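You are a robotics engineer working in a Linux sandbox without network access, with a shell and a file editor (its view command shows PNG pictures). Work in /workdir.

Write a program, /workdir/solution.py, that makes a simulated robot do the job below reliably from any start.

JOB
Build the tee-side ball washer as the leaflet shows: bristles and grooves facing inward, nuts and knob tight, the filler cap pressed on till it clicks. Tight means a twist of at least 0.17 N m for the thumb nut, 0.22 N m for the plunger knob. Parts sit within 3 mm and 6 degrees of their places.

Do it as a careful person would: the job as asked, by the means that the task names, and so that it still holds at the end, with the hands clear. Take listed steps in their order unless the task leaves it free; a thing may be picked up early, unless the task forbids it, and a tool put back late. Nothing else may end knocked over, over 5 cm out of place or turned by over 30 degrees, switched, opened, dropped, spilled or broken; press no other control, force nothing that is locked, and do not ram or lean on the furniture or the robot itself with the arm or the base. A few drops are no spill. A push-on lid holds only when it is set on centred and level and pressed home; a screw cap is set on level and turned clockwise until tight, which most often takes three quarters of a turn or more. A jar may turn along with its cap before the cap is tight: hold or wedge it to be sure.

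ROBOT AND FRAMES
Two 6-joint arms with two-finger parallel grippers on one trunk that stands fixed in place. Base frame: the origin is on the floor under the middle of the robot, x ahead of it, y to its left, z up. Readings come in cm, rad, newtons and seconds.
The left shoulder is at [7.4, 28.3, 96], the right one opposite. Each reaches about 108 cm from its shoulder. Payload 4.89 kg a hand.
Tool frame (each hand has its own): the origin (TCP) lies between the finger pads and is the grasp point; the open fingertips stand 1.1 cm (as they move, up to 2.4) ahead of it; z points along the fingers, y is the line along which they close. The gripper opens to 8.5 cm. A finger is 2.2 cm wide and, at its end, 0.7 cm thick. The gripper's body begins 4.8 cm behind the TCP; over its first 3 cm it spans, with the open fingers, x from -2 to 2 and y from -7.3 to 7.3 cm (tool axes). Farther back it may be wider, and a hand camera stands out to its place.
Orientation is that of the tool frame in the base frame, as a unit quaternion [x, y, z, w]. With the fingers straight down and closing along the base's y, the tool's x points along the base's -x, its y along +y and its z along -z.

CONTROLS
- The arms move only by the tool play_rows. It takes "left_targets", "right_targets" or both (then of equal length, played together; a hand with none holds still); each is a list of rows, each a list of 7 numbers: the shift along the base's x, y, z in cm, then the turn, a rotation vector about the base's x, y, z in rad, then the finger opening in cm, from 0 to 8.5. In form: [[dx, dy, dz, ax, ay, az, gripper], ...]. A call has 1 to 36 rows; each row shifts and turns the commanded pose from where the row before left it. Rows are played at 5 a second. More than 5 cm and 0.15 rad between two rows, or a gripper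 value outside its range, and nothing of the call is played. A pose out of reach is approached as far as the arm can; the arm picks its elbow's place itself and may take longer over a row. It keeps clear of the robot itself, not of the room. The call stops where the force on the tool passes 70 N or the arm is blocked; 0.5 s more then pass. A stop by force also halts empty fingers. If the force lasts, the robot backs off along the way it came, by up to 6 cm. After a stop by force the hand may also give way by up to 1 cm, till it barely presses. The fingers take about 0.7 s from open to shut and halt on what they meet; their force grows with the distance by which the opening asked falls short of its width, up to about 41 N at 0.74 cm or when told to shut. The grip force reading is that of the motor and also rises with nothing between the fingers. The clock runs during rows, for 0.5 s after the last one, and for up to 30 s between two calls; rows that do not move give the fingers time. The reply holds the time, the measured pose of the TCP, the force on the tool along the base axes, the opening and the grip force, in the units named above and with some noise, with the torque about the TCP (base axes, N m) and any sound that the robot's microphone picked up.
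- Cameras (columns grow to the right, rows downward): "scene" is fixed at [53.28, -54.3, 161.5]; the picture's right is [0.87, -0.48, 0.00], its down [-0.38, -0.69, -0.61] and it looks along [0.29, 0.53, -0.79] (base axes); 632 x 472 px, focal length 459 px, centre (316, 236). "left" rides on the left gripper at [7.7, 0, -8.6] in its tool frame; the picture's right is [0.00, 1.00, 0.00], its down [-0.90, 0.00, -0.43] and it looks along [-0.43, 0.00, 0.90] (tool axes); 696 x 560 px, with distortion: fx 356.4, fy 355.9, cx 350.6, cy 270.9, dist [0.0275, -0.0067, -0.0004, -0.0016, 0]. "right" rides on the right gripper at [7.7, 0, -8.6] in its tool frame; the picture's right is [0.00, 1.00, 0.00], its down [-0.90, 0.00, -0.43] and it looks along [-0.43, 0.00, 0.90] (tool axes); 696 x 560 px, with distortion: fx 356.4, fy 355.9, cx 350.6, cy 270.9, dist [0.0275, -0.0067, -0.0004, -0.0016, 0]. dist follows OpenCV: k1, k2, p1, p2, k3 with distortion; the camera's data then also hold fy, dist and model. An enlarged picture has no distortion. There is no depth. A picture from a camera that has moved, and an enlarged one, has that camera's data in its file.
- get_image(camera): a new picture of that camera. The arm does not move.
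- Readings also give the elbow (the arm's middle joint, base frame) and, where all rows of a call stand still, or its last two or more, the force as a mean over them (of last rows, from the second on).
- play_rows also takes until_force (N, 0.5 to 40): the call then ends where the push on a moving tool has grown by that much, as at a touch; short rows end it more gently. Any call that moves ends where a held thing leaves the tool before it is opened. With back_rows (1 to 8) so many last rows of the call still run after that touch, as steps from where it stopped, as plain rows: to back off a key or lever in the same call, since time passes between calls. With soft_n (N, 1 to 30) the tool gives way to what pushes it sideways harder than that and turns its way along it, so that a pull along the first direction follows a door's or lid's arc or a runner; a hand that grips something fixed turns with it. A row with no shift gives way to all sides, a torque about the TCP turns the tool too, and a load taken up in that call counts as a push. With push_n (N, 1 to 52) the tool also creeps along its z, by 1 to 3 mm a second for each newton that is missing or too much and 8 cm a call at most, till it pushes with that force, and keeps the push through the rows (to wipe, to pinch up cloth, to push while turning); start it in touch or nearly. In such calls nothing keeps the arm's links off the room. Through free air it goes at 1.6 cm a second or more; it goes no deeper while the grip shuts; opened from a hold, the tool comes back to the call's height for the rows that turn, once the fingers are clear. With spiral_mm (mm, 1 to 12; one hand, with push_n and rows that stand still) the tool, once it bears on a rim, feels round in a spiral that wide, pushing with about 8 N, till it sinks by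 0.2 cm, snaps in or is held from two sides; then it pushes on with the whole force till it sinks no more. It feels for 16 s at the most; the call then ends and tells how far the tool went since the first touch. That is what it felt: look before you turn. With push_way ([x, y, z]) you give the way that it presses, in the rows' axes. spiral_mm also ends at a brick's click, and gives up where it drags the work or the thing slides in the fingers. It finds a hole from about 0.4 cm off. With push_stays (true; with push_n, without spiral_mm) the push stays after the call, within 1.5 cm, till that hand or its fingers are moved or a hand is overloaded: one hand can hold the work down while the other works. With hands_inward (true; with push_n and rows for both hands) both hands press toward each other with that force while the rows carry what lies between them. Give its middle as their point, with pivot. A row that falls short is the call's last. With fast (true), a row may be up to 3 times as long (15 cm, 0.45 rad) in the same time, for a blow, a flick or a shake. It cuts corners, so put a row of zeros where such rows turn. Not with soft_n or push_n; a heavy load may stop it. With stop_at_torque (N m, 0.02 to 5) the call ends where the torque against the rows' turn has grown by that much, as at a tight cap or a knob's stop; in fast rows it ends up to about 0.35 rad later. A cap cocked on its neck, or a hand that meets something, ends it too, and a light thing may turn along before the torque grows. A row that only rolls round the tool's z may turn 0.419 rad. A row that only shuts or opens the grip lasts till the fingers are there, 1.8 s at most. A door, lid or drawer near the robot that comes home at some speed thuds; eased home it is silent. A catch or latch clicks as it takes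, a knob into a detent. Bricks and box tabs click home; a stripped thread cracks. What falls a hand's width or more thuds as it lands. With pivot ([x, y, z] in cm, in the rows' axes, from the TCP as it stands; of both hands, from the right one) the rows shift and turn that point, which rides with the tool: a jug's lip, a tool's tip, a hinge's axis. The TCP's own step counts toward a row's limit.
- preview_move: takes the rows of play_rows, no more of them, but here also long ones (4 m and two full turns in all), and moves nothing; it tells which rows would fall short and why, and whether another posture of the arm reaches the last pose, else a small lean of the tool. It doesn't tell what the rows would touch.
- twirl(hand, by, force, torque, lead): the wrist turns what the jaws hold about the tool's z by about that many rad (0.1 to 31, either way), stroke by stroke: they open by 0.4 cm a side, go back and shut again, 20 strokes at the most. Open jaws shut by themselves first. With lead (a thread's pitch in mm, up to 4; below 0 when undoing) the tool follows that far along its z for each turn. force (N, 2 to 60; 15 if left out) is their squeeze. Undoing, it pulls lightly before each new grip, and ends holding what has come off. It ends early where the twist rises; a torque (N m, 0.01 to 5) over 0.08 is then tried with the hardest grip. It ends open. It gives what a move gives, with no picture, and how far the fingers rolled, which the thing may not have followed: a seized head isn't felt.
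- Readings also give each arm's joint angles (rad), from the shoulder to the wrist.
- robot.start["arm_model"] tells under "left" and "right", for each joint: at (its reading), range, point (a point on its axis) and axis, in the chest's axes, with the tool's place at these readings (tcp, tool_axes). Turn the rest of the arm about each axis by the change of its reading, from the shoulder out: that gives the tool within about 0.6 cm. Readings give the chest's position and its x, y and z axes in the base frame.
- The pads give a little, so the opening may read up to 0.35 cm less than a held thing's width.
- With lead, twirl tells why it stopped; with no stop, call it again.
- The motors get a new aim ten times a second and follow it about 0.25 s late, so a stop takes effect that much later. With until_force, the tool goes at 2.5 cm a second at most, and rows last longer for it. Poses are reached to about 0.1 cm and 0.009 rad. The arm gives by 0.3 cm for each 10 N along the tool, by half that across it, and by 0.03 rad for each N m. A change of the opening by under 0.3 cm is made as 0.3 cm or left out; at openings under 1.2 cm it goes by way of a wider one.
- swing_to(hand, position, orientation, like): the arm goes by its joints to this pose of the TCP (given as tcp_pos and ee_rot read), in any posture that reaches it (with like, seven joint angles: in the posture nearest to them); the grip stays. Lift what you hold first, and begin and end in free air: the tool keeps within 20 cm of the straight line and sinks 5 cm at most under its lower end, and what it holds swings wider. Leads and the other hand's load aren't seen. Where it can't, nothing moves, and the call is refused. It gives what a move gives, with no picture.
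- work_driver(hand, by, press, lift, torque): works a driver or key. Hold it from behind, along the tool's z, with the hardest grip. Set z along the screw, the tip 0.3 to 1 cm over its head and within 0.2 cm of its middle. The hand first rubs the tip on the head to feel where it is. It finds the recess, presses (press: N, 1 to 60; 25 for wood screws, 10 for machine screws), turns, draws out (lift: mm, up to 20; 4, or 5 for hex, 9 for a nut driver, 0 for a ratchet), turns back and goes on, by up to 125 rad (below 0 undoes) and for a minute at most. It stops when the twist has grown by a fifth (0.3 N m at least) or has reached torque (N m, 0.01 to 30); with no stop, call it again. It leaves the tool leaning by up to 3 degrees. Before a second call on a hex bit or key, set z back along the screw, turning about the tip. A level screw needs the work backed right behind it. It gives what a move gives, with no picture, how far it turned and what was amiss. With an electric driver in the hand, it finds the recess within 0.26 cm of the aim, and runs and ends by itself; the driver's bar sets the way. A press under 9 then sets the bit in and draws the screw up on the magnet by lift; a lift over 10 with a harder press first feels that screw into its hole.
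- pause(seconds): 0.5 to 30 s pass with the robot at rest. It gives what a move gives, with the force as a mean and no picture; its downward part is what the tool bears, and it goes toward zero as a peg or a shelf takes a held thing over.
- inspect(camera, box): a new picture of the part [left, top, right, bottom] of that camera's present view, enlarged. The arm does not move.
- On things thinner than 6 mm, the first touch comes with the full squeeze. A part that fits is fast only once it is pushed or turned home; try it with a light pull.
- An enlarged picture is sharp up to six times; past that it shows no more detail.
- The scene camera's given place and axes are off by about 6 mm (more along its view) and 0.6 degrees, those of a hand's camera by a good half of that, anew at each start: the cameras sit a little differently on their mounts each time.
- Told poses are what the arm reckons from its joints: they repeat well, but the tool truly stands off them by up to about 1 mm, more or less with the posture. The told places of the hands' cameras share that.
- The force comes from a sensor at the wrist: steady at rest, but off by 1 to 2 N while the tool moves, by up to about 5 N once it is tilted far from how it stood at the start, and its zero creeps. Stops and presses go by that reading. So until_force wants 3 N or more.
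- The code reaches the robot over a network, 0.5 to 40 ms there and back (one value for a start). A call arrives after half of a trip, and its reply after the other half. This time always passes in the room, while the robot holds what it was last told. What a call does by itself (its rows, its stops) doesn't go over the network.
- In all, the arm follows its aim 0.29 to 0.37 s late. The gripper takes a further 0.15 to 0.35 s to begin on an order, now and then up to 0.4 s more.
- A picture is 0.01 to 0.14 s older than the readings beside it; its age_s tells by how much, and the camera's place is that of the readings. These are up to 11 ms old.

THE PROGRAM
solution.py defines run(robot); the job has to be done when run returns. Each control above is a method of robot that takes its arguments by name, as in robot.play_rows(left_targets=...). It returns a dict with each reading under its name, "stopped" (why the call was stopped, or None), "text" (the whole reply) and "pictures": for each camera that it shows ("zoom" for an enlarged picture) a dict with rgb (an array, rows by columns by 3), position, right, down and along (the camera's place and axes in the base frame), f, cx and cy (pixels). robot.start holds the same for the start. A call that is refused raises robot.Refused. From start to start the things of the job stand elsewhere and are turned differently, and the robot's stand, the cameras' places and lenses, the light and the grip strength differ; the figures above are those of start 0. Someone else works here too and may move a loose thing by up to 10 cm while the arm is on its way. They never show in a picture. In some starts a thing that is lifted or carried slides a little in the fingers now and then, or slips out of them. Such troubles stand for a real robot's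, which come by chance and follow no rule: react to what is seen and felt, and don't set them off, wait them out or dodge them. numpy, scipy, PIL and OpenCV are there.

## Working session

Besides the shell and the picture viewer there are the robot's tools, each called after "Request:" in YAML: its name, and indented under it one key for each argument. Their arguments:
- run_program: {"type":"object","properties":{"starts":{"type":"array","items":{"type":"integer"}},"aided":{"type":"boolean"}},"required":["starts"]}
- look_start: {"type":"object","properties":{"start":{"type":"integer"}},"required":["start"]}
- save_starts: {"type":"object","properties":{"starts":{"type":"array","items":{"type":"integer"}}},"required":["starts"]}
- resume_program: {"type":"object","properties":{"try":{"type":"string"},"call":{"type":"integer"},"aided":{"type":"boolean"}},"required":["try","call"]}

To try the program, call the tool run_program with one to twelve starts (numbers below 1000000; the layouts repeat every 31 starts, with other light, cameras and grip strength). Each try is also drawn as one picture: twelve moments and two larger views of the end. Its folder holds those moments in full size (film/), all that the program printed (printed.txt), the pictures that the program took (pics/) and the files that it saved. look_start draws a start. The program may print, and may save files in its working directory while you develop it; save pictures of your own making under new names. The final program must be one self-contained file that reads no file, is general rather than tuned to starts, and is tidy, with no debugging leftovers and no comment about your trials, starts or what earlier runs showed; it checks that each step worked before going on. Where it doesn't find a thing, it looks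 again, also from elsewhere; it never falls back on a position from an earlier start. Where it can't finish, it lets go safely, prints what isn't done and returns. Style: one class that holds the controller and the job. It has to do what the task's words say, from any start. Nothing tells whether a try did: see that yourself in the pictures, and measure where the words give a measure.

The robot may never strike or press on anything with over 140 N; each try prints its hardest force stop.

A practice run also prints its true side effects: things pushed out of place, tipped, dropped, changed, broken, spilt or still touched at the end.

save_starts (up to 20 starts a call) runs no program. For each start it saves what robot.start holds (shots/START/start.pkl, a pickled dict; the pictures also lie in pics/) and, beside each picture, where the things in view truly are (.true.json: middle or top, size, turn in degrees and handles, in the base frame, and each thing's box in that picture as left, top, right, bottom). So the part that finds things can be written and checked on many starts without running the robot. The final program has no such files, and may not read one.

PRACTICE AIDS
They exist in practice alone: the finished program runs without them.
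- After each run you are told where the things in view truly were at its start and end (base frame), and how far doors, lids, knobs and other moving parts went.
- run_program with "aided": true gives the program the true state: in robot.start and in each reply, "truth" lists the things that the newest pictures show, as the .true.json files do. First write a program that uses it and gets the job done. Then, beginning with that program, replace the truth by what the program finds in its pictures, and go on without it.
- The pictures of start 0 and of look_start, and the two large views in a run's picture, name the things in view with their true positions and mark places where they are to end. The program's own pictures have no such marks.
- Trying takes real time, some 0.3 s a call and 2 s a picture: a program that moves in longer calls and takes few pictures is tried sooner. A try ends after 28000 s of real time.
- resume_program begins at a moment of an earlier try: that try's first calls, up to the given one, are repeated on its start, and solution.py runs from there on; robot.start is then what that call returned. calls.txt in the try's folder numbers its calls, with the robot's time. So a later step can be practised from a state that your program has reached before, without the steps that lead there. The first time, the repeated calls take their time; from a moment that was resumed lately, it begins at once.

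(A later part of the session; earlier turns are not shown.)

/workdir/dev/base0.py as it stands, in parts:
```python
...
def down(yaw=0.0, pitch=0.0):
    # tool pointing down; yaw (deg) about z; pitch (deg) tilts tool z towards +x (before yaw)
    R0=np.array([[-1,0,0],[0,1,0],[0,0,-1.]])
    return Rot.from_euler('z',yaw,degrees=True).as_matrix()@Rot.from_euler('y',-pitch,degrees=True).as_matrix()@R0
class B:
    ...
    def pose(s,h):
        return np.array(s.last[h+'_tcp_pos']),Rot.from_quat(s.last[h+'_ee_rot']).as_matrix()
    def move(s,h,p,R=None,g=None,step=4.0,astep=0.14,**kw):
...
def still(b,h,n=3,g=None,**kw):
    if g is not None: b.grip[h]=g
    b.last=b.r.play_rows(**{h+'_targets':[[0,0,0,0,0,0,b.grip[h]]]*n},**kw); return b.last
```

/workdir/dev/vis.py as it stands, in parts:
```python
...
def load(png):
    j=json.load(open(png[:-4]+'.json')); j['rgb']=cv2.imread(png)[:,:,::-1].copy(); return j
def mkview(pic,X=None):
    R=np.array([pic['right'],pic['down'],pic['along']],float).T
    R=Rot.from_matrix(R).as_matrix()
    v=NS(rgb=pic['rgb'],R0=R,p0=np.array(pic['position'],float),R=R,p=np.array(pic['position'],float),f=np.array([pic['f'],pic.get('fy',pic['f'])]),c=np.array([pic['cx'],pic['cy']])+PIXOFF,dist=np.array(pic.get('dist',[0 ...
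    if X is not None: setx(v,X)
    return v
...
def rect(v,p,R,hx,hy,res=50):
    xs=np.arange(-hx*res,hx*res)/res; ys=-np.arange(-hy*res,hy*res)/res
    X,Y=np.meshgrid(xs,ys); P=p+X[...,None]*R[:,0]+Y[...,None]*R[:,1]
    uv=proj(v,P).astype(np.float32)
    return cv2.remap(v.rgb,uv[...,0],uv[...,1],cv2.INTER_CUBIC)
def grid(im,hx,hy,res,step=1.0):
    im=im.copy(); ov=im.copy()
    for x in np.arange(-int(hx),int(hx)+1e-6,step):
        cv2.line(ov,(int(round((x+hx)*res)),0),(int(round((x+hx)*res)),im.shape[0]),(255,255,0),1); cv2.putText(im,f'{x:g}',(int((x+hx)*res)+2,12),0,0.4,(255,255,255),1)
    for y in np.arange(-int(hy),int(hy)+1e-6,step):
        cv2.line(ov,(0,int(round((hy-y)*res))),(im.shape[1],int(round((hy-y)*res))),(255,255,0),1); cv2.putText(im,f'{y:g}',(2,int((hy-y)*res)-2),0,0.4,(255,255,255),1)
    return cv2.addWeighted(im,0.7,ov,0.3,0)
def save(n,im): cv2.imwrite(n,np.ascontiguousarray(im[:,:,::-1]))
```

Request:
run_program:
  starts: [9]
  aided: true

```text
start 9: the program ran to its end; ended at 74 s after 48 calls; force stops 0; side effects: none; picture: runs/008_start9/film.png
truly, at the start (base frame, cm): washer tub middle [72.2, 19.3, 81.5], turned -87.0 degrees; brush strip middle [77.5, 48.8, 80.4], turned -84.0 degrees; brush strip middle [78.0, 43.9, 80.4], turned -84.0 degrees; brush strip middle [78.5, 38.9, 80.4], turned -84.0 degrees; brush strip middle [79.0, 33.9, 80.4], turned -84.0 degrees; guide rail middle [69.8, 49.1, 80.4], turned -84.0 degrees; guide rail middle [70.2, 44.6, 80.4], turned -84.0 degrees; ball paddle middle [71.1, 35.6, 82.8], turned -84.0 degrees; lid gasket middle [95.5, 20.8, 74.2], turned 96.0 degrees; washer cover middle [70.2, -0.8, 75.6], turned -92.0 degrees; splash bumper middle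 [88.2, -33.0, 74.4], turned -153.0 degrees; thumb nut middle [79.4, -10.1, 74.5], turned 155.0 degrees; thumb nut middle [64.0, -34.0, 74.5], turned 132.0 degrees; thumb nut middle [66.0, -17.3, 75.5], turned 127.0 degrees; thumb nut middle [61.3, -9.4, 74.5], turned 131.0 degrees; plunger knob middle [71.8, -34.9, 76.0], turned -150.0 degrees
truly, at the end (base frame, cm): washer tub middle [73.0, 20.5, 81.5], turned -83.0 degrees; brush strip middle [78.0, 43.9, 80.4], turned -84.0 degrees; brush strip middle [78.5, 38.9, 80.4], turned -84.0 degrees; brush strip middle [79.0, 33.9, 80.4], turned -84.0 degrees; lid gasket middle [95.5, 20.8, 74.2], turned 96.0 degrees; washer cover middle [70.2, -0.8, 75.6], turned -92.0 degrees; splash bumper middle [88.2, -33.0, 74.4], turned -153.0 degrees; thumb nut middle [79.4, -10.1, 74.5], turned 155.0 degrees; thumb nut middle [64.0, -34.0, 74.5], turned 132.0 degrees; thumb nut middle [66.0, -17.3, 75.5], turned 127.0 degrees; thumb nut middle [61.3, -9.4, 74.5], turned 131.0 degrees; plunger knob middle [71.8, -34.9, 76.0], turned -150.0 degrees; filler cap middle [96.6, -11.7, 74.6], turned 51.0 degrees; brush block middle [74.6, 41.0, 76.0], turned -84.0 degrees; gasket rest middle [87.5, -4.5, 74.6], turned -90.0 degrees
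 24.6 [72.1, 19.36, 91.99] F [0.2, 0.1, 0.7] T [0.0, 0.03, 0.02] op 1.48 gf 0.0 None []
 27.5 [72.2, 19.34, 86.58] F [0.4, -0.8, 0.6] T [0.12, 0.05, 0.0] op 1.48 gf 0.1 None []
spread 3.0 29.4 [72.2, 19.34, 86.58] F [0.1, -0.7, 0.5] T [0.1, 0.04, 0.0] op 3.02 gf 0.1 None []
spread 3.5 31.1 [72.21, 19.35, 86.51] F [0.0, -3.7, 0.5] T [0.09, 0.06, 0.01] op 3.71 gf 0.1 None []
spread 4.2 33.4 [72.2, 19.38, 86.56] F [0.3, -0.4, 0.0] T [0.08, -0.02, 0.01] op 4.57 gf 0.0 None []
spread 5.5 35.6 [72.31, 19.41, 86.86] F [1.7, -0.8, 4.8] T [0.09, -0.04, -0.01] op 6.12 gf 0.0 None []
spread 8.5 37.8 [72.34, 19.38, 86.9] F [0.2, -0.6, 1.1] T [0.11, 0.08, 0.0] op 8.53 gf 0.0 None []
lifted 40.7 [72.06, 19.35, 88.65] F [0.2, -0.3, 0.6] T [0.05, 0.04, 0.0] op 8.53 gf 0.0 None []
   tub [72.2, 19.3, 81.5] -87.0 0
moved 43.5 [77.2, 16.29, 89.05] F [-0.1, -0.5, 0.2] T [0.05, 0.02, -0.01] op 8.53 gf 0.1 None []
   tub [72.2, 19.3, 81.5] -87.0 0
down 47.3 [77.18, 16.3, 86.66] F [0.6, -0.1, 0.6] T [0.05, 0.08, 0.02] op 8.53 gf 0.1 None []
 50.3 [76.94, 16.56, 86.92] F [-9.4, 7.2, 8.3] T [0.24, 0.43, -0.02] op 5.44 gf 20.4 None []
STOP stopped in row 3 (left hand): the held thing left the tool; the commanded pose is now the measured one
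   tub [73.8, 18.2, 81.5] -91.0 0
 54.0 [69.86, 18.26, 95.01] F [0.8, -0.7, 0.1] T [0.13, 0.12, 0.0] op 4.64 gf 0.0 None []
 58.7 [69.9, 18.24, 85.24] F [-0.2, -0.4, 0.7] T [0.07, -0.03, 0.02] op 4.64 gf 0.1 None []
grip 60.6 [69.86, 18.24, 85.24] F [-1.7, -0.2, 0.6] T [0.14, -0.22, 0.09] op 2.92 gf 20.6 None []
drag 62.1 [68.0, 18.31, 85.26] F [5.1, 0.0, 0.1] T [0.17, -0.49, 0.09] op 2.92 gf 20.8 None []
   tub [71.9, 18.2, 81.5] -91.0 0
drag 63.8 [65.9, 18.3, 85.31] F [4.6, 1.0, -0.7] T [-0.02, -0.33, 0.12] op 2.92 gf 21.3 None []
   tub [69.8, 18.2, 81.5] -91.0 0
drag 65.3 [65.51, 19.92, 85.35] F [-5.8, -8.1, 0.2] T [0.02, -0.12, -0.35] op 2.99 gf 20.8 None []
   tub [69.4, 19.3, 81.6] -96.0 1
drag 67.4 [68.76, 20.4, 85.23] F [-8.6, -4.8, 0.4] T [0.1, 0.06, -0.2] op 2.92 gf 20.5 None []
   tub [72.6, 20.0, 81.7] -93.0 2
turn 70.1 [69.08, 20.31, 85.04] F [-0.1, -4.8, -1.6] T [0.01, 0.08, -0.37] op 3.17 gf 20.9 None []
   tub [73.2, 20.3, 81.6] -82.0 0
 72.4 [69.09, 20.16, 85.08] F [-1.0, -3.2, 0.1] T [-0.02, 0.02, -0.05] op 4.61 gf 0.0 None []
   tub [73.0, 20.5, 81.5] -83.0 0
```

```bash
cd /workdir/dev; cat > t7.py <<'E'
from fit0 import *
fs=sorted(glob.glob('../runs/008_start9/pics/*_right.png'))[1:]
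ims=[]
for f in fs:
    v=mkview(load(f)); ims.append(grid(rect(v,np.array([68,18,112.]),np.c_[[1,0,0],[0,0,1],[0,-1,0]],16,16,21),16,16,21,2))
save('a.png',np.hstack(ims))
print(v.p)
E
python3 t7.py
```

```text
[ 65.89 -17.99 110.14]
```

View /workdir/dev/a.png

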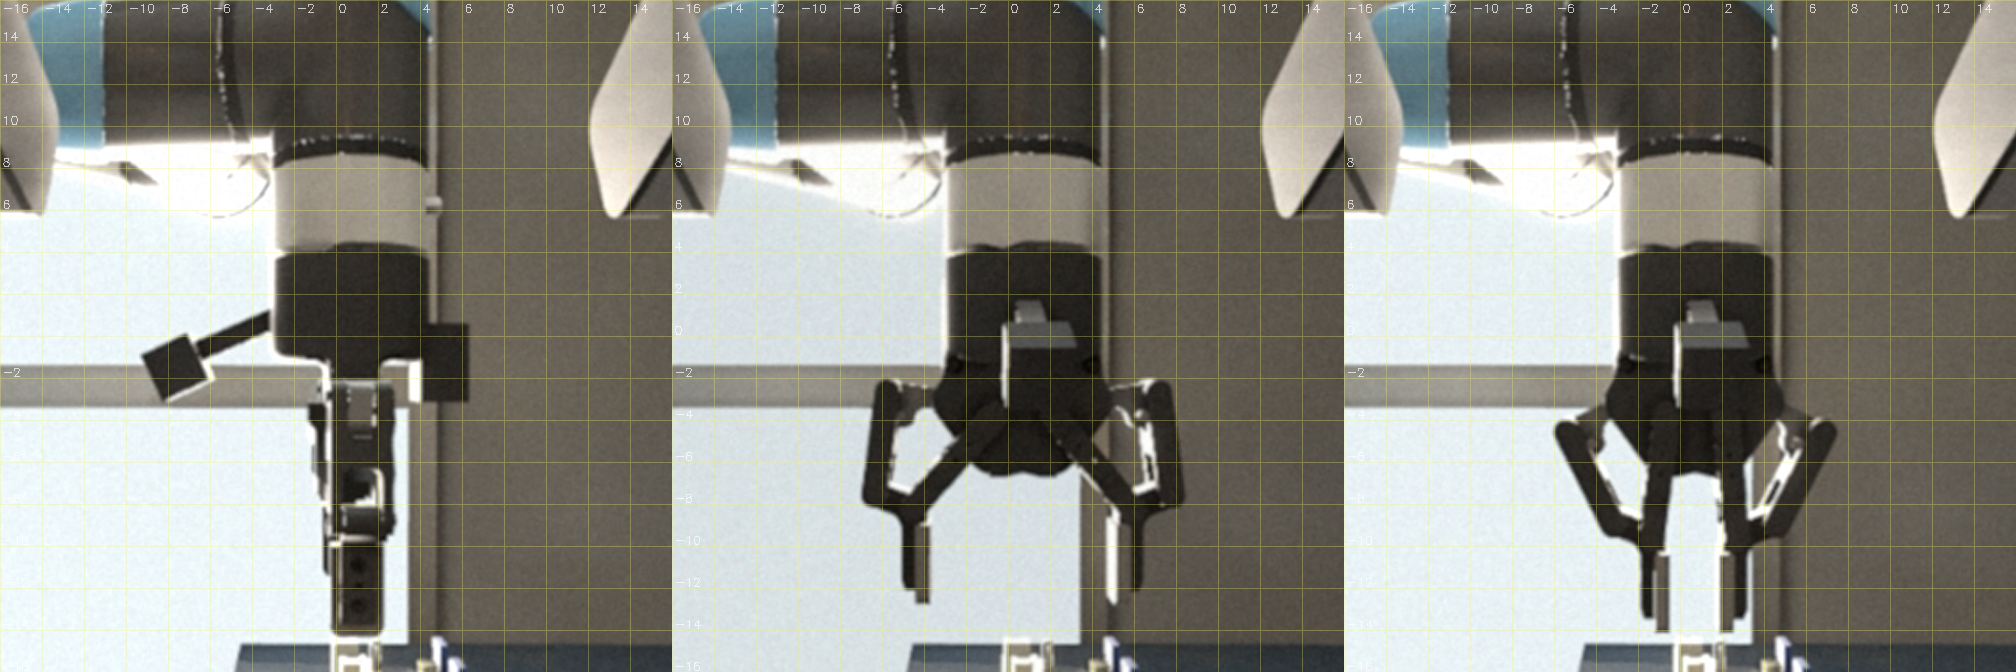

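```bash
cd /workdir; cat dev/base0.py > solution.py; cat >> solution.py <<'E'
def run(robot):
    b=B(robot); h='left'
    def err(p,R,tag):
        q,Q=b.pose(h); print(tag,b.last['clock'],np.round(q-p,2),np.round(Rot.from_matrix(Q@R.T).as_rotvec()*1000,1),b.last[h+'_force'])
    b.move('right',[45,-50,112],down(0))
    for p,R in [([70,3,100],down(60)),([72,-3,101],down(-100,15))]:
        p=np.array(p,float)
        b.move(h,p,R,g=2); err(p,R,'move')
        still(b,h,1); err(p,R,'still'); still(b,h,1); err(p,R,'still')
        for i in range(4): b.move(h,p,R); err(p,R,'corr')
        for i in range(4):
            b.last=robot.play_rows(left_targets=[[0,0,-0.1,0,0,0,2]]*5,until_force=4); p[2]-=0.5; err(p,R,'down')
        b.last=robot.play_rows(left_targets=[[0,0,-0.5,0,0,0,2]]*10,until_force=4); p[2]-=5; err(p,R,'down5')
        for i in range(4):
            b.last=robot.play_rows(left_targets=[[0.03,0,0,0,0,0,2]]); p[0]+=0.03; err(p,R,'x.03')
        for i in range(3):
            b.last=robot.play_rows(left_targets=[[0,-0.03,0,0,0,0,2]]); p[1]-=0.03; err(p,R,'y.03')
    print(b.last['left_ee_rot'])
    r=robot.get_image(camera='left'); print({k:v for k,v in r['pictures']['left'].items() if k!='rgb'}, r.keys())
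    r=robot.preview_move(left_targets=[[40,0,0,0,0,0,2]]); print(r['text'])
E
```

```text
(no output)
```

Request:
run_program:
  starts: [9]

```text
start 9: the program ran to its end; ended at 52 s after 41 calls; force stops 0; side effects: none; picture: runs/009_start9/film.png
truly, at the start (base frame, cm): washer tub middle [72.2, 19.3, 81.5], turned -87.0 degrees; brush strip middle [77.5, 48.8, 80.4], turned -84.0 degrees; brush strip middle [78.0, 43.9, 80.4], turned -84.0 degrees; brush strip middle [78.5, 38.9, 80.4], turned -84.0 degrees; brush strip middle [79.0, 33.9, 80.4], turned -84.0 degrees; guide rail middle [69.8, 49.1, 80.4], turned -84.0 degrees; guide rail middle [70.2, 44.6, 80.4], turned -84.0 degrees; ball paddle middle [71.1, 35.6, 82.8], turned -84.0 degrees; lid gasket middle [95.5, 20.8, 74.2], turned 96.0 degrees; washer cover middle [70.2, -0.8, 75.6], turned -92.0 degrees; splash bumper middle [88.2, -33.0, 74.4], turned -153.0 degrees; thumb nut middle [79.4, -10.1, 74.5], turned 155.0 degrees; thumb nut middle [64.0, -34.0, 74.5], turned 132.0 degrees; thumb nut middle [66.0, -17.3, 75.5], turned 127.0 degrees; thumb nut middle [61.3, -9.4, 74.5], turned 131.0 degrees; plunger knob middle [71.8, -34.9, 76.0], turned -150.0 degrees
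truly, at the end (base frame, cm): washer tub middle [72.2, 19.3, 81.5], turned -87.0 degrees; brush strip middle [77.5, 48.8, 80.4], turned -84.0 degrees; brush strip middle [78.0, 43.9, 80.4], turned -84.0 degrees; brush strip middle [78.5, 38.9, 80.4], turned -84.0 degrees; guide rail middle [69.8, 49.1, 80.4], turned -84.0 degrees; guide rail middle [70.2, 44.6, 80.4], turned -84.0 degrees; ball paddle middle [71.1, 35.6, 82.8], turned -84.0 degrees; lid gasket middle [95.5, 20.8, 74.2], turned 96.0 degrees; washer cover middle [70.2, -0.8, 75.6], turned -92.0 degrees; splash bumper middle [88.2, -33.0, 74.4], turned -153.0 degrees; thumb nut middle [79.4, -10.1, 74.5], turned 155.0 degrees; thumb nut middle [64.0, -34.0, 74.5], turned 132.0 degrees; thumb nut middle [66.0, -17.3, 75.5], turned 127.0 degrees; thumb nut middle [61.3, -9.4, 74.5], turned 131.0 degrees; plunger knob middle [71.8, -34.9, 76.0], turned -150.0 degrees; filler cap middle [96.6, -11.7, 74.6], turned 51.0 degrees
1.8] [0.0, -0.4, 0.8]
down 13.8 [0.06 0.02 0.03] [-2.   3.5  1.8] [0.4, -0.2, 0.5]
down 15.5 [0.04 0.01 0.  ] [-2.   3.5  1.8] [-0.2, -0.8, 0.6]
down 17.2 [0.05 0.   0.02] [-2.   3.5  1.8] [-0.3, -0.7, 0.4]
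down5 19.9 [0.04 0.03 0.06] [-2.   3.5  1.8] [-0.2, -0.6, 0.6]
x.03 20.8 [0.01 0.03 0.06] [-2.   3.5  1.8] [-0.1, -0.5, 0.3]
x.03 21.6 [-0.02  0.03  0.06] [-2.   3.5  1.8] [-0.1, -0.4, 0.6]
x.03 22.6 [ 0.07 -0.02  0.06] [-2.   3.5  1.8] [-0.4, -0.4, 0.4]
x.03 23.4 [ 0.03 -0.02  0.05] [-2.   3.5  1.8] [-0.4, -0.5, 0.3]
y.03 24.3 [0.03 0.01 0.05] [-2.   3.5  1.8] [-0.4, -0.4, 0.2]
y.03 25.2 [0.03 0.04 0.05] [-2.   3.5  1.8] [-0.4, -0.5, 0.1]
y.03 26.1 [ 0.   -0.01  0.06] [-2.   3.5  1.8] [-0.3, -0.3, 0.5]
move 30.8 [-0.06 -0.09 -0.02] [-1.6  1.5  0. ] [1.0, 0.9, 0.0]
still 31.7 [-0.06 -0.09  0.  ] [-1.4  1.6  1.6] [0.9, 0.8, 0.1]
still 32.6 [-0.06 -0.09  0.  ] [-1.4  1.6  1.6] [0.7, 0.6, 0.1]
corr 33.5 [-0.05  0.    0.01] [-1.4  1.6  1.6] [0.7, 0.8, 0.0]
corr 34.4 [ 0.06 -0.01  0.02] [-1.4  1.6  1.6] [0.8, 0.8, -0.1]
corr 35.3 [ 0.06 -0.01  0.01] [-1.4  1.6  1.6] [0.8, 0.5, 0.2]
corr 36.1 [-0.05  0.02  0.01] [-1.4  1.6  1.6] [0.8, 0.4, 0.0]
down 37.8 [-0.02  0.01  0.01] [-1.4  1.6  1.6] [0.5, 0.1, 0.3]
down 39.5 [-0.06  0.   -0.01] [-1.4  1.6  1.6] [0.6, 0.4, 0.3]
down 41.2 [-0.05  0.   -0.05] [-1.4  1.6  1.6] [0.7, 0.5, 0.4]
down 42.9 [-0.04 -0.01 -0.03] [-1.4  1.6  1.6] [1.0, 0.3, 0.1]
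down5 45.6 [-0.05 -0.01 -0.01] [-2.2 -5.2 -7.6] [0.8, -0.6, 0.5]
x.03 46.5 [-0.09  0.   -0.02] [-2.2 -5.2 -7.6] [0.7, -0.6, 0.7]
x.03 47.4 [-0.11  0.07 -0.02] [-2.2 -5.2 -7.6] [0.7, -0.6, 0.6]
x.03 48.3 [-0.04  0.07 -0.01] [-2.2 -5.2 -7.6] [0.6, -0.4, 0.3]
x.03 49.2 [-0.07  0.07 -0.02] [-2.2 -5.2 -7.6] [0.6, -0.4, 0.3]
y.03 50.1 [-0.07  0.1  -0.01] [-2.2 -5.2 -7.6] [0.7, -0.6, 0.3]
y.03 51.0 [-0.06 -0.   -0.01] [-2.2 -5.2 -7.6] [0.7, -0.4, 0.6]
y.03 51.9 [-0.06  0.04 -0.01] [-2.2 -5.2 -7.6] [0.7, -0.2, 0.6]
[0.762, 0.634, -0.099, 0.086]
{'position': array([ 73.64,   6.41, 100.42]), 'right': array([ 0.9832, -0.1825,  0.0052]), 'down': array([-0.142 , -0.7465,  0.65  ]), 'along': array([-0.1147, -0.6398, -0.7599]), 'f': 356.4, 'cx': 350.6, 'cy': 270.9, 'fy': 355.9, 'dist': array([ 0.0275, -0.0067, -0.0004, -0.0016,  0.    ]), 'model': 'radial', 'age_s': 0.039} dict_keys(['stopped', 'text', 'taken', 'pictures'])
left hand would fall short: row 1 (row 1: joint 3 at its end (1 is at the shoulder); short by 25.9 cm and 0.0 rad; no clear posture reaches the last pose from here)
```

```bash
cd /workdir; ls; ls dev runs; cat dev/base0.py; cat dev/vis.py; cat dev/fit0.py; cat dev/truth.py dev/mont.py
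```

```text
dev
pics
runs
shots
solution.py
start0
dev:
a.png
b.png
base0.py
fit0.py
l0.png
l1.png
l2.png
l3.png
m0.png
m1.png
m2.png
mont.py
sift_cal.py
t1.py
t2.py
t3.py
t4.py
t5.py
t6.py
t7.py
truth.py
vis.py

runs:
003_start0
004_start0
005_start9
006_start9
007_start9
008_start9
009_start9
import numpy as np, cv2, time, pickle, os
from scipy.spatial.transform import Rotation as Rot
def down(yaw=0.0, pitch=0.0):
    # tool pointing down; yaw (deg) about z; pitch (deg) tilts tool z towards +x (before yaw)
    R0=np.array([[-1,0,0],[0,1,0],[0,0,-1.]])
    return Rot.from_euler('z',yaw,degrees=True).as_matrix()@Rot.from_euler('y',-pitch,degrees=True).as_matrix()@R0
class B:
    def __init__(s,robot):
        s.r=robot; s.last=robot.start; s.grip={h:min(8.5,max(0,robot.start[h+'_opening'])) for h in ('left','right')}
    def pose(s,h):
        return np.array(s.last[h+'_tcp_pos']),Rot.from_quat(s.last[h+'_ee_rot']).as_matrix()
    def move(s,h,p,R=None,g=None,step=4.0,astep=0.14,**kw):
        p0,R0=s.pose(h)
        if R is None: R=R0
        if g is not None: s.grip[h]=g
        d=np.array(p,float)-p0; rv=Rot.from_matrix(R@R0.T).as_rotvec()
        n=max(1,int(np.ceil(max(np.linalg.norm(d)/step,np.linalg.norm(rv)/astep))))
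        rows=[[*(d/n),*(rv/n),s.grip[h]] for _ in range(n)]
        rows=[[float(x) for x in r] for r in rows]
        for i in range(0,n,36):
            s.last=s.r.play_rows(**{h+'_targets':rows[i:i+36]},**kw)
            if s.last['stopped']: print('STOP',s.last['stopped']); break
        return s.last
    def cam_to(s,h,target,dist,R):
        # put camera at dist from target along its axis
        al=R@np.array([-0.43,0,0.903]); cp=np.array(target)-al*dist
        return s.move(h,cp-R@np.array([7.7,0,-8.6]),R)
def zoom_on(b,cam,pt,rad):
    p,R=b.pose(cam); c=p+R@np.array([7.6,0,-8.7]); al=R@np.array([-0.43,0,0.903]); ri=R[:,1]; dn=np.cross(al,ri)
    P=b.r.start['pictures'].get(cam) if 'pictures' in b.r.start else None
    d=np.array(pt)-c; z=d@al; u=350.6+356*(d@ri)/z; v=270.9+356*(d@dn)/z; r=356*rad/z
    H,W=560,696
    return b.r.inspect(camera=cam,box=[int(max(0,u-r*1.24)),int(max(0,v-r)),int(min(W,u+r*1.24)),int(min(H,v+r))])
def tr(r):
    T={}
    for t in r.get('truth',[]): T.setdefault(t['name'],[]).append(t)
    return T
def show(r,h,tag=''):
    print(tag,r['clock'],r[h+'_tcp_pos'],'F',r[h+'_force'],'T',r[h+'_ft_torque'],'op',r[h+'_opening'],'gf',r[h+'_grip_force'],r['stopped'],[l for l in r['text'].split('\n') if not l.startswith(('left','right','clock','chest'))])
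def still(b,h,n=3,g=None,**kw):
    if g is not None: b.grip[h]=g
    b.last=b.r.play_rows(**{h+'_targets':[[0,0,0,0,0,0,b.grip[h]]]*n},**kw); return b.last
import numpy as np, cv2, json, glob
from types import SimpleNamespace as NS
from scipy.spatial.transform import Rotation as Rot
from scipy.optimize import least_squares
from scipy.ndimage import map_coordinates, gaussian_filter1d
def load(png):
    j=json.load(open(png[:-4]+'.json')); j['rgb']=cv2.imread(png)[:,:,::-1].copy(); return j
def mkview(pic,X=None):
    R=np.array([pic['right'],pic['down'],pic['along']],float).T
    R=Rot.from_matrix(R).as_matrix()
    v=NS(rgb=pic['rgb'],R0=R,p0=np.array(pic['position'],float),R=R,p=np.array(pic['position'],float),f=np.array([pic['f'],pic.get('fy',pic['f'])]),c=np.array([pic['cx'],pic['cy']])+PIXOFF,dist=np.array(pic.get('dist',[0]*5),float))
    if X is not None: setx(v,X)
    return v
PIXOFF=-0.5
def setx(v,X):
    v.p=v.p0+v.R0@X[:3]; v.R=v.R0@Rot.from_rotvec(X[3:6]).as_matrix()
def proj(v,P):
    q=(np.asarray(P,float)-v.p)@v.R; z=np.maximum(q[...,2],1e-3); x=q[...,0]/z;y=q[...,1]/z
    if v.dist.any():
        k1,k2,p1,p2,k3=v.dist; r2=np.minimum(x*x+y*y,3); k=1+r2*(k1+r2*(k2+r2*k3))
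        x,y=x*k+2*p1*x*y+p2*(r2+2*x*x),y*k+p1*(r2+2*y*y)+2*p2*x*y
    return np.stack([x,y],-1)*v.f+v.c
def rays(v,uv):
    n=(np.asarray(uv,float).reshape(-1,2)-v.c)/v.f
    if v.dist.any(): n=cv2.undistortPoints(n[:,None],np.eye(3),v.dist)[:,0]
    d=np.c_[n,np.ones(len(n))]@v.R.T
    return d/np.linalg.norm(d,axis=1,keepdims=True)
def onz(v,uv,z):
    d=rays(v,uv); return v.p+d*((z-v.p[2])/d[:,2])[:,None]
def rz(a): return Rot.from_euler('z',a).as_matrix()
def rect(v,p,R,hx,hy,res=50):
    xs=np.arange(-hx*res,hx*res)/res; ys=-np.arange(-hy*res,hy*res)/res
    X,Y=np.meshgrid(xs,ys); P=p+X[...,None]*R[:,0]+Y[...,None]*R[:,1]
    uv=proj(v,P).astype(np.float32)
    return cv2.remap(v.rgb,uv[...,0],uv[...,1],cv2.INTER_CUBIC)
def grid(im,hx,hy,res,step=1.0):
    im=im.copy(); ov=im.copy()
    for x in np.arange(-int(hx),int(hx)+1e-6,step):
        cv2.line(ov,(int(round((x+hx)*res)),0),(int(round((x+hx)*res)),im.shape[0]),(255,255,0),1); cv2.putText(im,f'{x:g}',(int((x+hx)*res)+2,12),0,0.4,(255,255,255),1)
    for y in np.arange(-int(hy),int(hy)+1e-6,step):
        cv2.line(ov,(0,int(round((hy-y)*res))),(im.shape[1],int(round((hy-y)*res))),(255,255,0),1); cv2.putText(im,f'{y:g}',(2,int((hy-y)*res)-2),0,0.4,(255,255,255),1)
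    return cv2.addWeighted(im,0.7,ov,0.3,0)
def save(n,im): cv2.imwrite(n,np.ascontiguousarray(im[:,:,::-1]))
import sys; sys.path.insert(0,'/workdir/dev')
from vis import *
def seg(a,b,step=0.25,trim=0.12):
    a=np.array(a,float);b=np.array(b,float);L=np.linalg.norm(b-a);t=(b-a)/L
    n=max(1,int((L-2*trim)/step)); s=trim+(np.arange(n)+.5)*(L-2*trim)/n
    return a+s[:,None]*t,np.tile(t,(n,1))
def search(v,P,T,rad):
    uv=proj(v,P); t=proj(v,P+0.01*T)-uv; t/=np.linalg.norm(t,axis=1,keepdims=True)+1e-9; n=np.c_[-t[:,1],t[:,0]]
    s=np.arange(-rad-3,rad+3.01,0.5)
    if not hasattr(v,'im'): v.im=v.rgb.astype(np.float32)
    prof=0
    for k in (-2,0,2):
        q=(uv[:,None]+s[None,:,None]*n[:,None]+k*t[:,None]).astype(np.float32)
        prof=prof+cv2.remap(v.im,q[...,0],q[...,1],cv2.INTER_LINEAR,borderMode=cv2.BORDER_REPLICATE)/3
    g=np.linalg.norm(gaussian_filter1d(prof,1.5,axis=1,order=1),axis=2)
    w=g*np.exp(-0.5*(s/rad)**2); w[:,abs(s)>rad]=0
    pk=np.zeros_like(g,bool); pk[:,1:-1]=(g[:,1:-1]>=g[:,:-2])&(g[:,1:-1]>g[:,2:])
    i=np.clip(np.argmax(w*pk,1),1,len(s)-2); r=np.arange(len(P))
    a,b,c=g[r,i-1],g[r,i],g[r,i+1]; off=s[i]+0.5*np.clip(0.5*(a-c)/(a-2*b+c-1e-9),-1,1)
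    H,W=v.rgb.shape[:2]
    ok=(b>1.5)&pk[r,i]&(uv[:,0]>4)&(uv[:,0]<W-4)&(uv[:,1]>4)&(uv[:,1]<H-4)
    return uv+off[:,None]*n,n,ok
def fit(views,model,x0,rads=(10,8,6,4,3,3,2),setv=None,prior=None,verbose=True):
    x=np.array(x0,float)
    for rad in rads:
        if setv: setv(x)
        obs=[search(v,*model(x,v),rad) for v in views]
        def res(x):
            if setv: setv(x)
            out=[np.sum((proj(v,model(x,v)[0])-q)*n,1)[ok] for v,(q,n,ok) in zip(views,obs)]
            if prior: out.append(prior(x))
            return np.concatenate(out)
        sc=max(0.6,rad/4)
        r=res(x); J=np.array([(res(x+1e-4*e)-r)/1e-4 for e in np.eye(len(x))]).T
        dx=np.zeros(len(x))
        for _ in range(12):
            e=r+J@dx; w=1/(1+(e/sc)**2); dx=-np.linalg.solve((J.T*w)@J+1e-3*np.eye(len(x)),(J.T*w)@r)
        x=x+dx
    if setv: setv(x)
    if verbose: print('n',len(r),'med',np.median(abs(r+J@dx)).round(3))
    return x
def overlay(v,P,k=1):
    im=cv2.resize(v.rgb,None,fx=k,fy=k,interpolation=cv2.INTER_CUBIC)
    for u in (proj(v,P)+.5)*k-.5:
        if abs(u).max()<5000: cv2.circle(im,(int(u[0]*16),int(u[1]*16)),16,(255,0,255),-1,cv2.LINE_AA,4)
    return im
def cyl(c,ax,r,h0,h1,cam,n=8):
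    d=np.cross(ax,cam-c); d/=np.linalg.norm(d); hs=np.linspace(h0,h1,n)
    P=np.concatenate([c+s*r*d+hs[:,None]*ax for s in (1,-1)]); return P,np.tile(ax,(len(P),1))
def circ(c,r,n=24,a0=0,a1=2*np.pi):
    a=a0+(np.arange(n)+.5)*(a1-a0)/n
    return np.array(c)+r*np.c_[np.cos(a),np.sin(a),0*a],np.c_[-np.sin(a),np.cos(a),0*a]
def line(a,b,n):
    a=np.array(a,float);b=np.array(b,float); s=(np.arange(n)+.5)/n
    return a+s[:,None]*(b-a),np.tile((b-a)/np.linalg.norm(b-a),(n,1))
def cat(L): return np.concatenate([l[0] for l in L]),np.concatenate([l[1] for l in L])
import json
def truth(s):
    seen={}
    for c in ['scene','left','right']:
        for t in json.load(open(f'/workdir/shots/{s}/pics/000_{c}.true.json'))['things']:
            seen.setdefault((t['name'],tuple(t['centre'])),t)
    return list(seen.values())
import pickle,sys,cv2,numpy as np
def mont(ims,cols,name,scale=1):
    ims=[cv2.resize(i,None,fx=scale,fy=scale,interpolation=cv2.INTER_AREA if scale<1 else cv2.INTER_CUBIC) for i in ims]
    h=max(i.shape[0] for i in ims);w=max(i.shape[1] for i in ims)
    rows=(len(ims)+cols-1)//cols
    M=np.zeros((rows*h,cols*w,3),np.uint8)
    for k,i in enumerate(ims):
        M[(k//cols)*h:(k//cols)*h+i.shape[0],(k%cols)*w:(k%cols)*w+i.shape[1]]=i
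    cv2.imwrite(name,M)
if __name__=='__main__':
    for g in range(3):
        ims=[]
        for s in range(g*12,min(31,g*12+12)):
            d=pickle.load(open(f'shots/{s}/start.pkl','rb'))
            im=d['pictures']['scene']['rgb'][:,:,::-1].copy()
            cv2.putText(im,str(s),(10,30),0,1,(0,255,255),2)
            ims.append(im)
        mont(ims,4,f'dev/m{g}.png',0.8)
```

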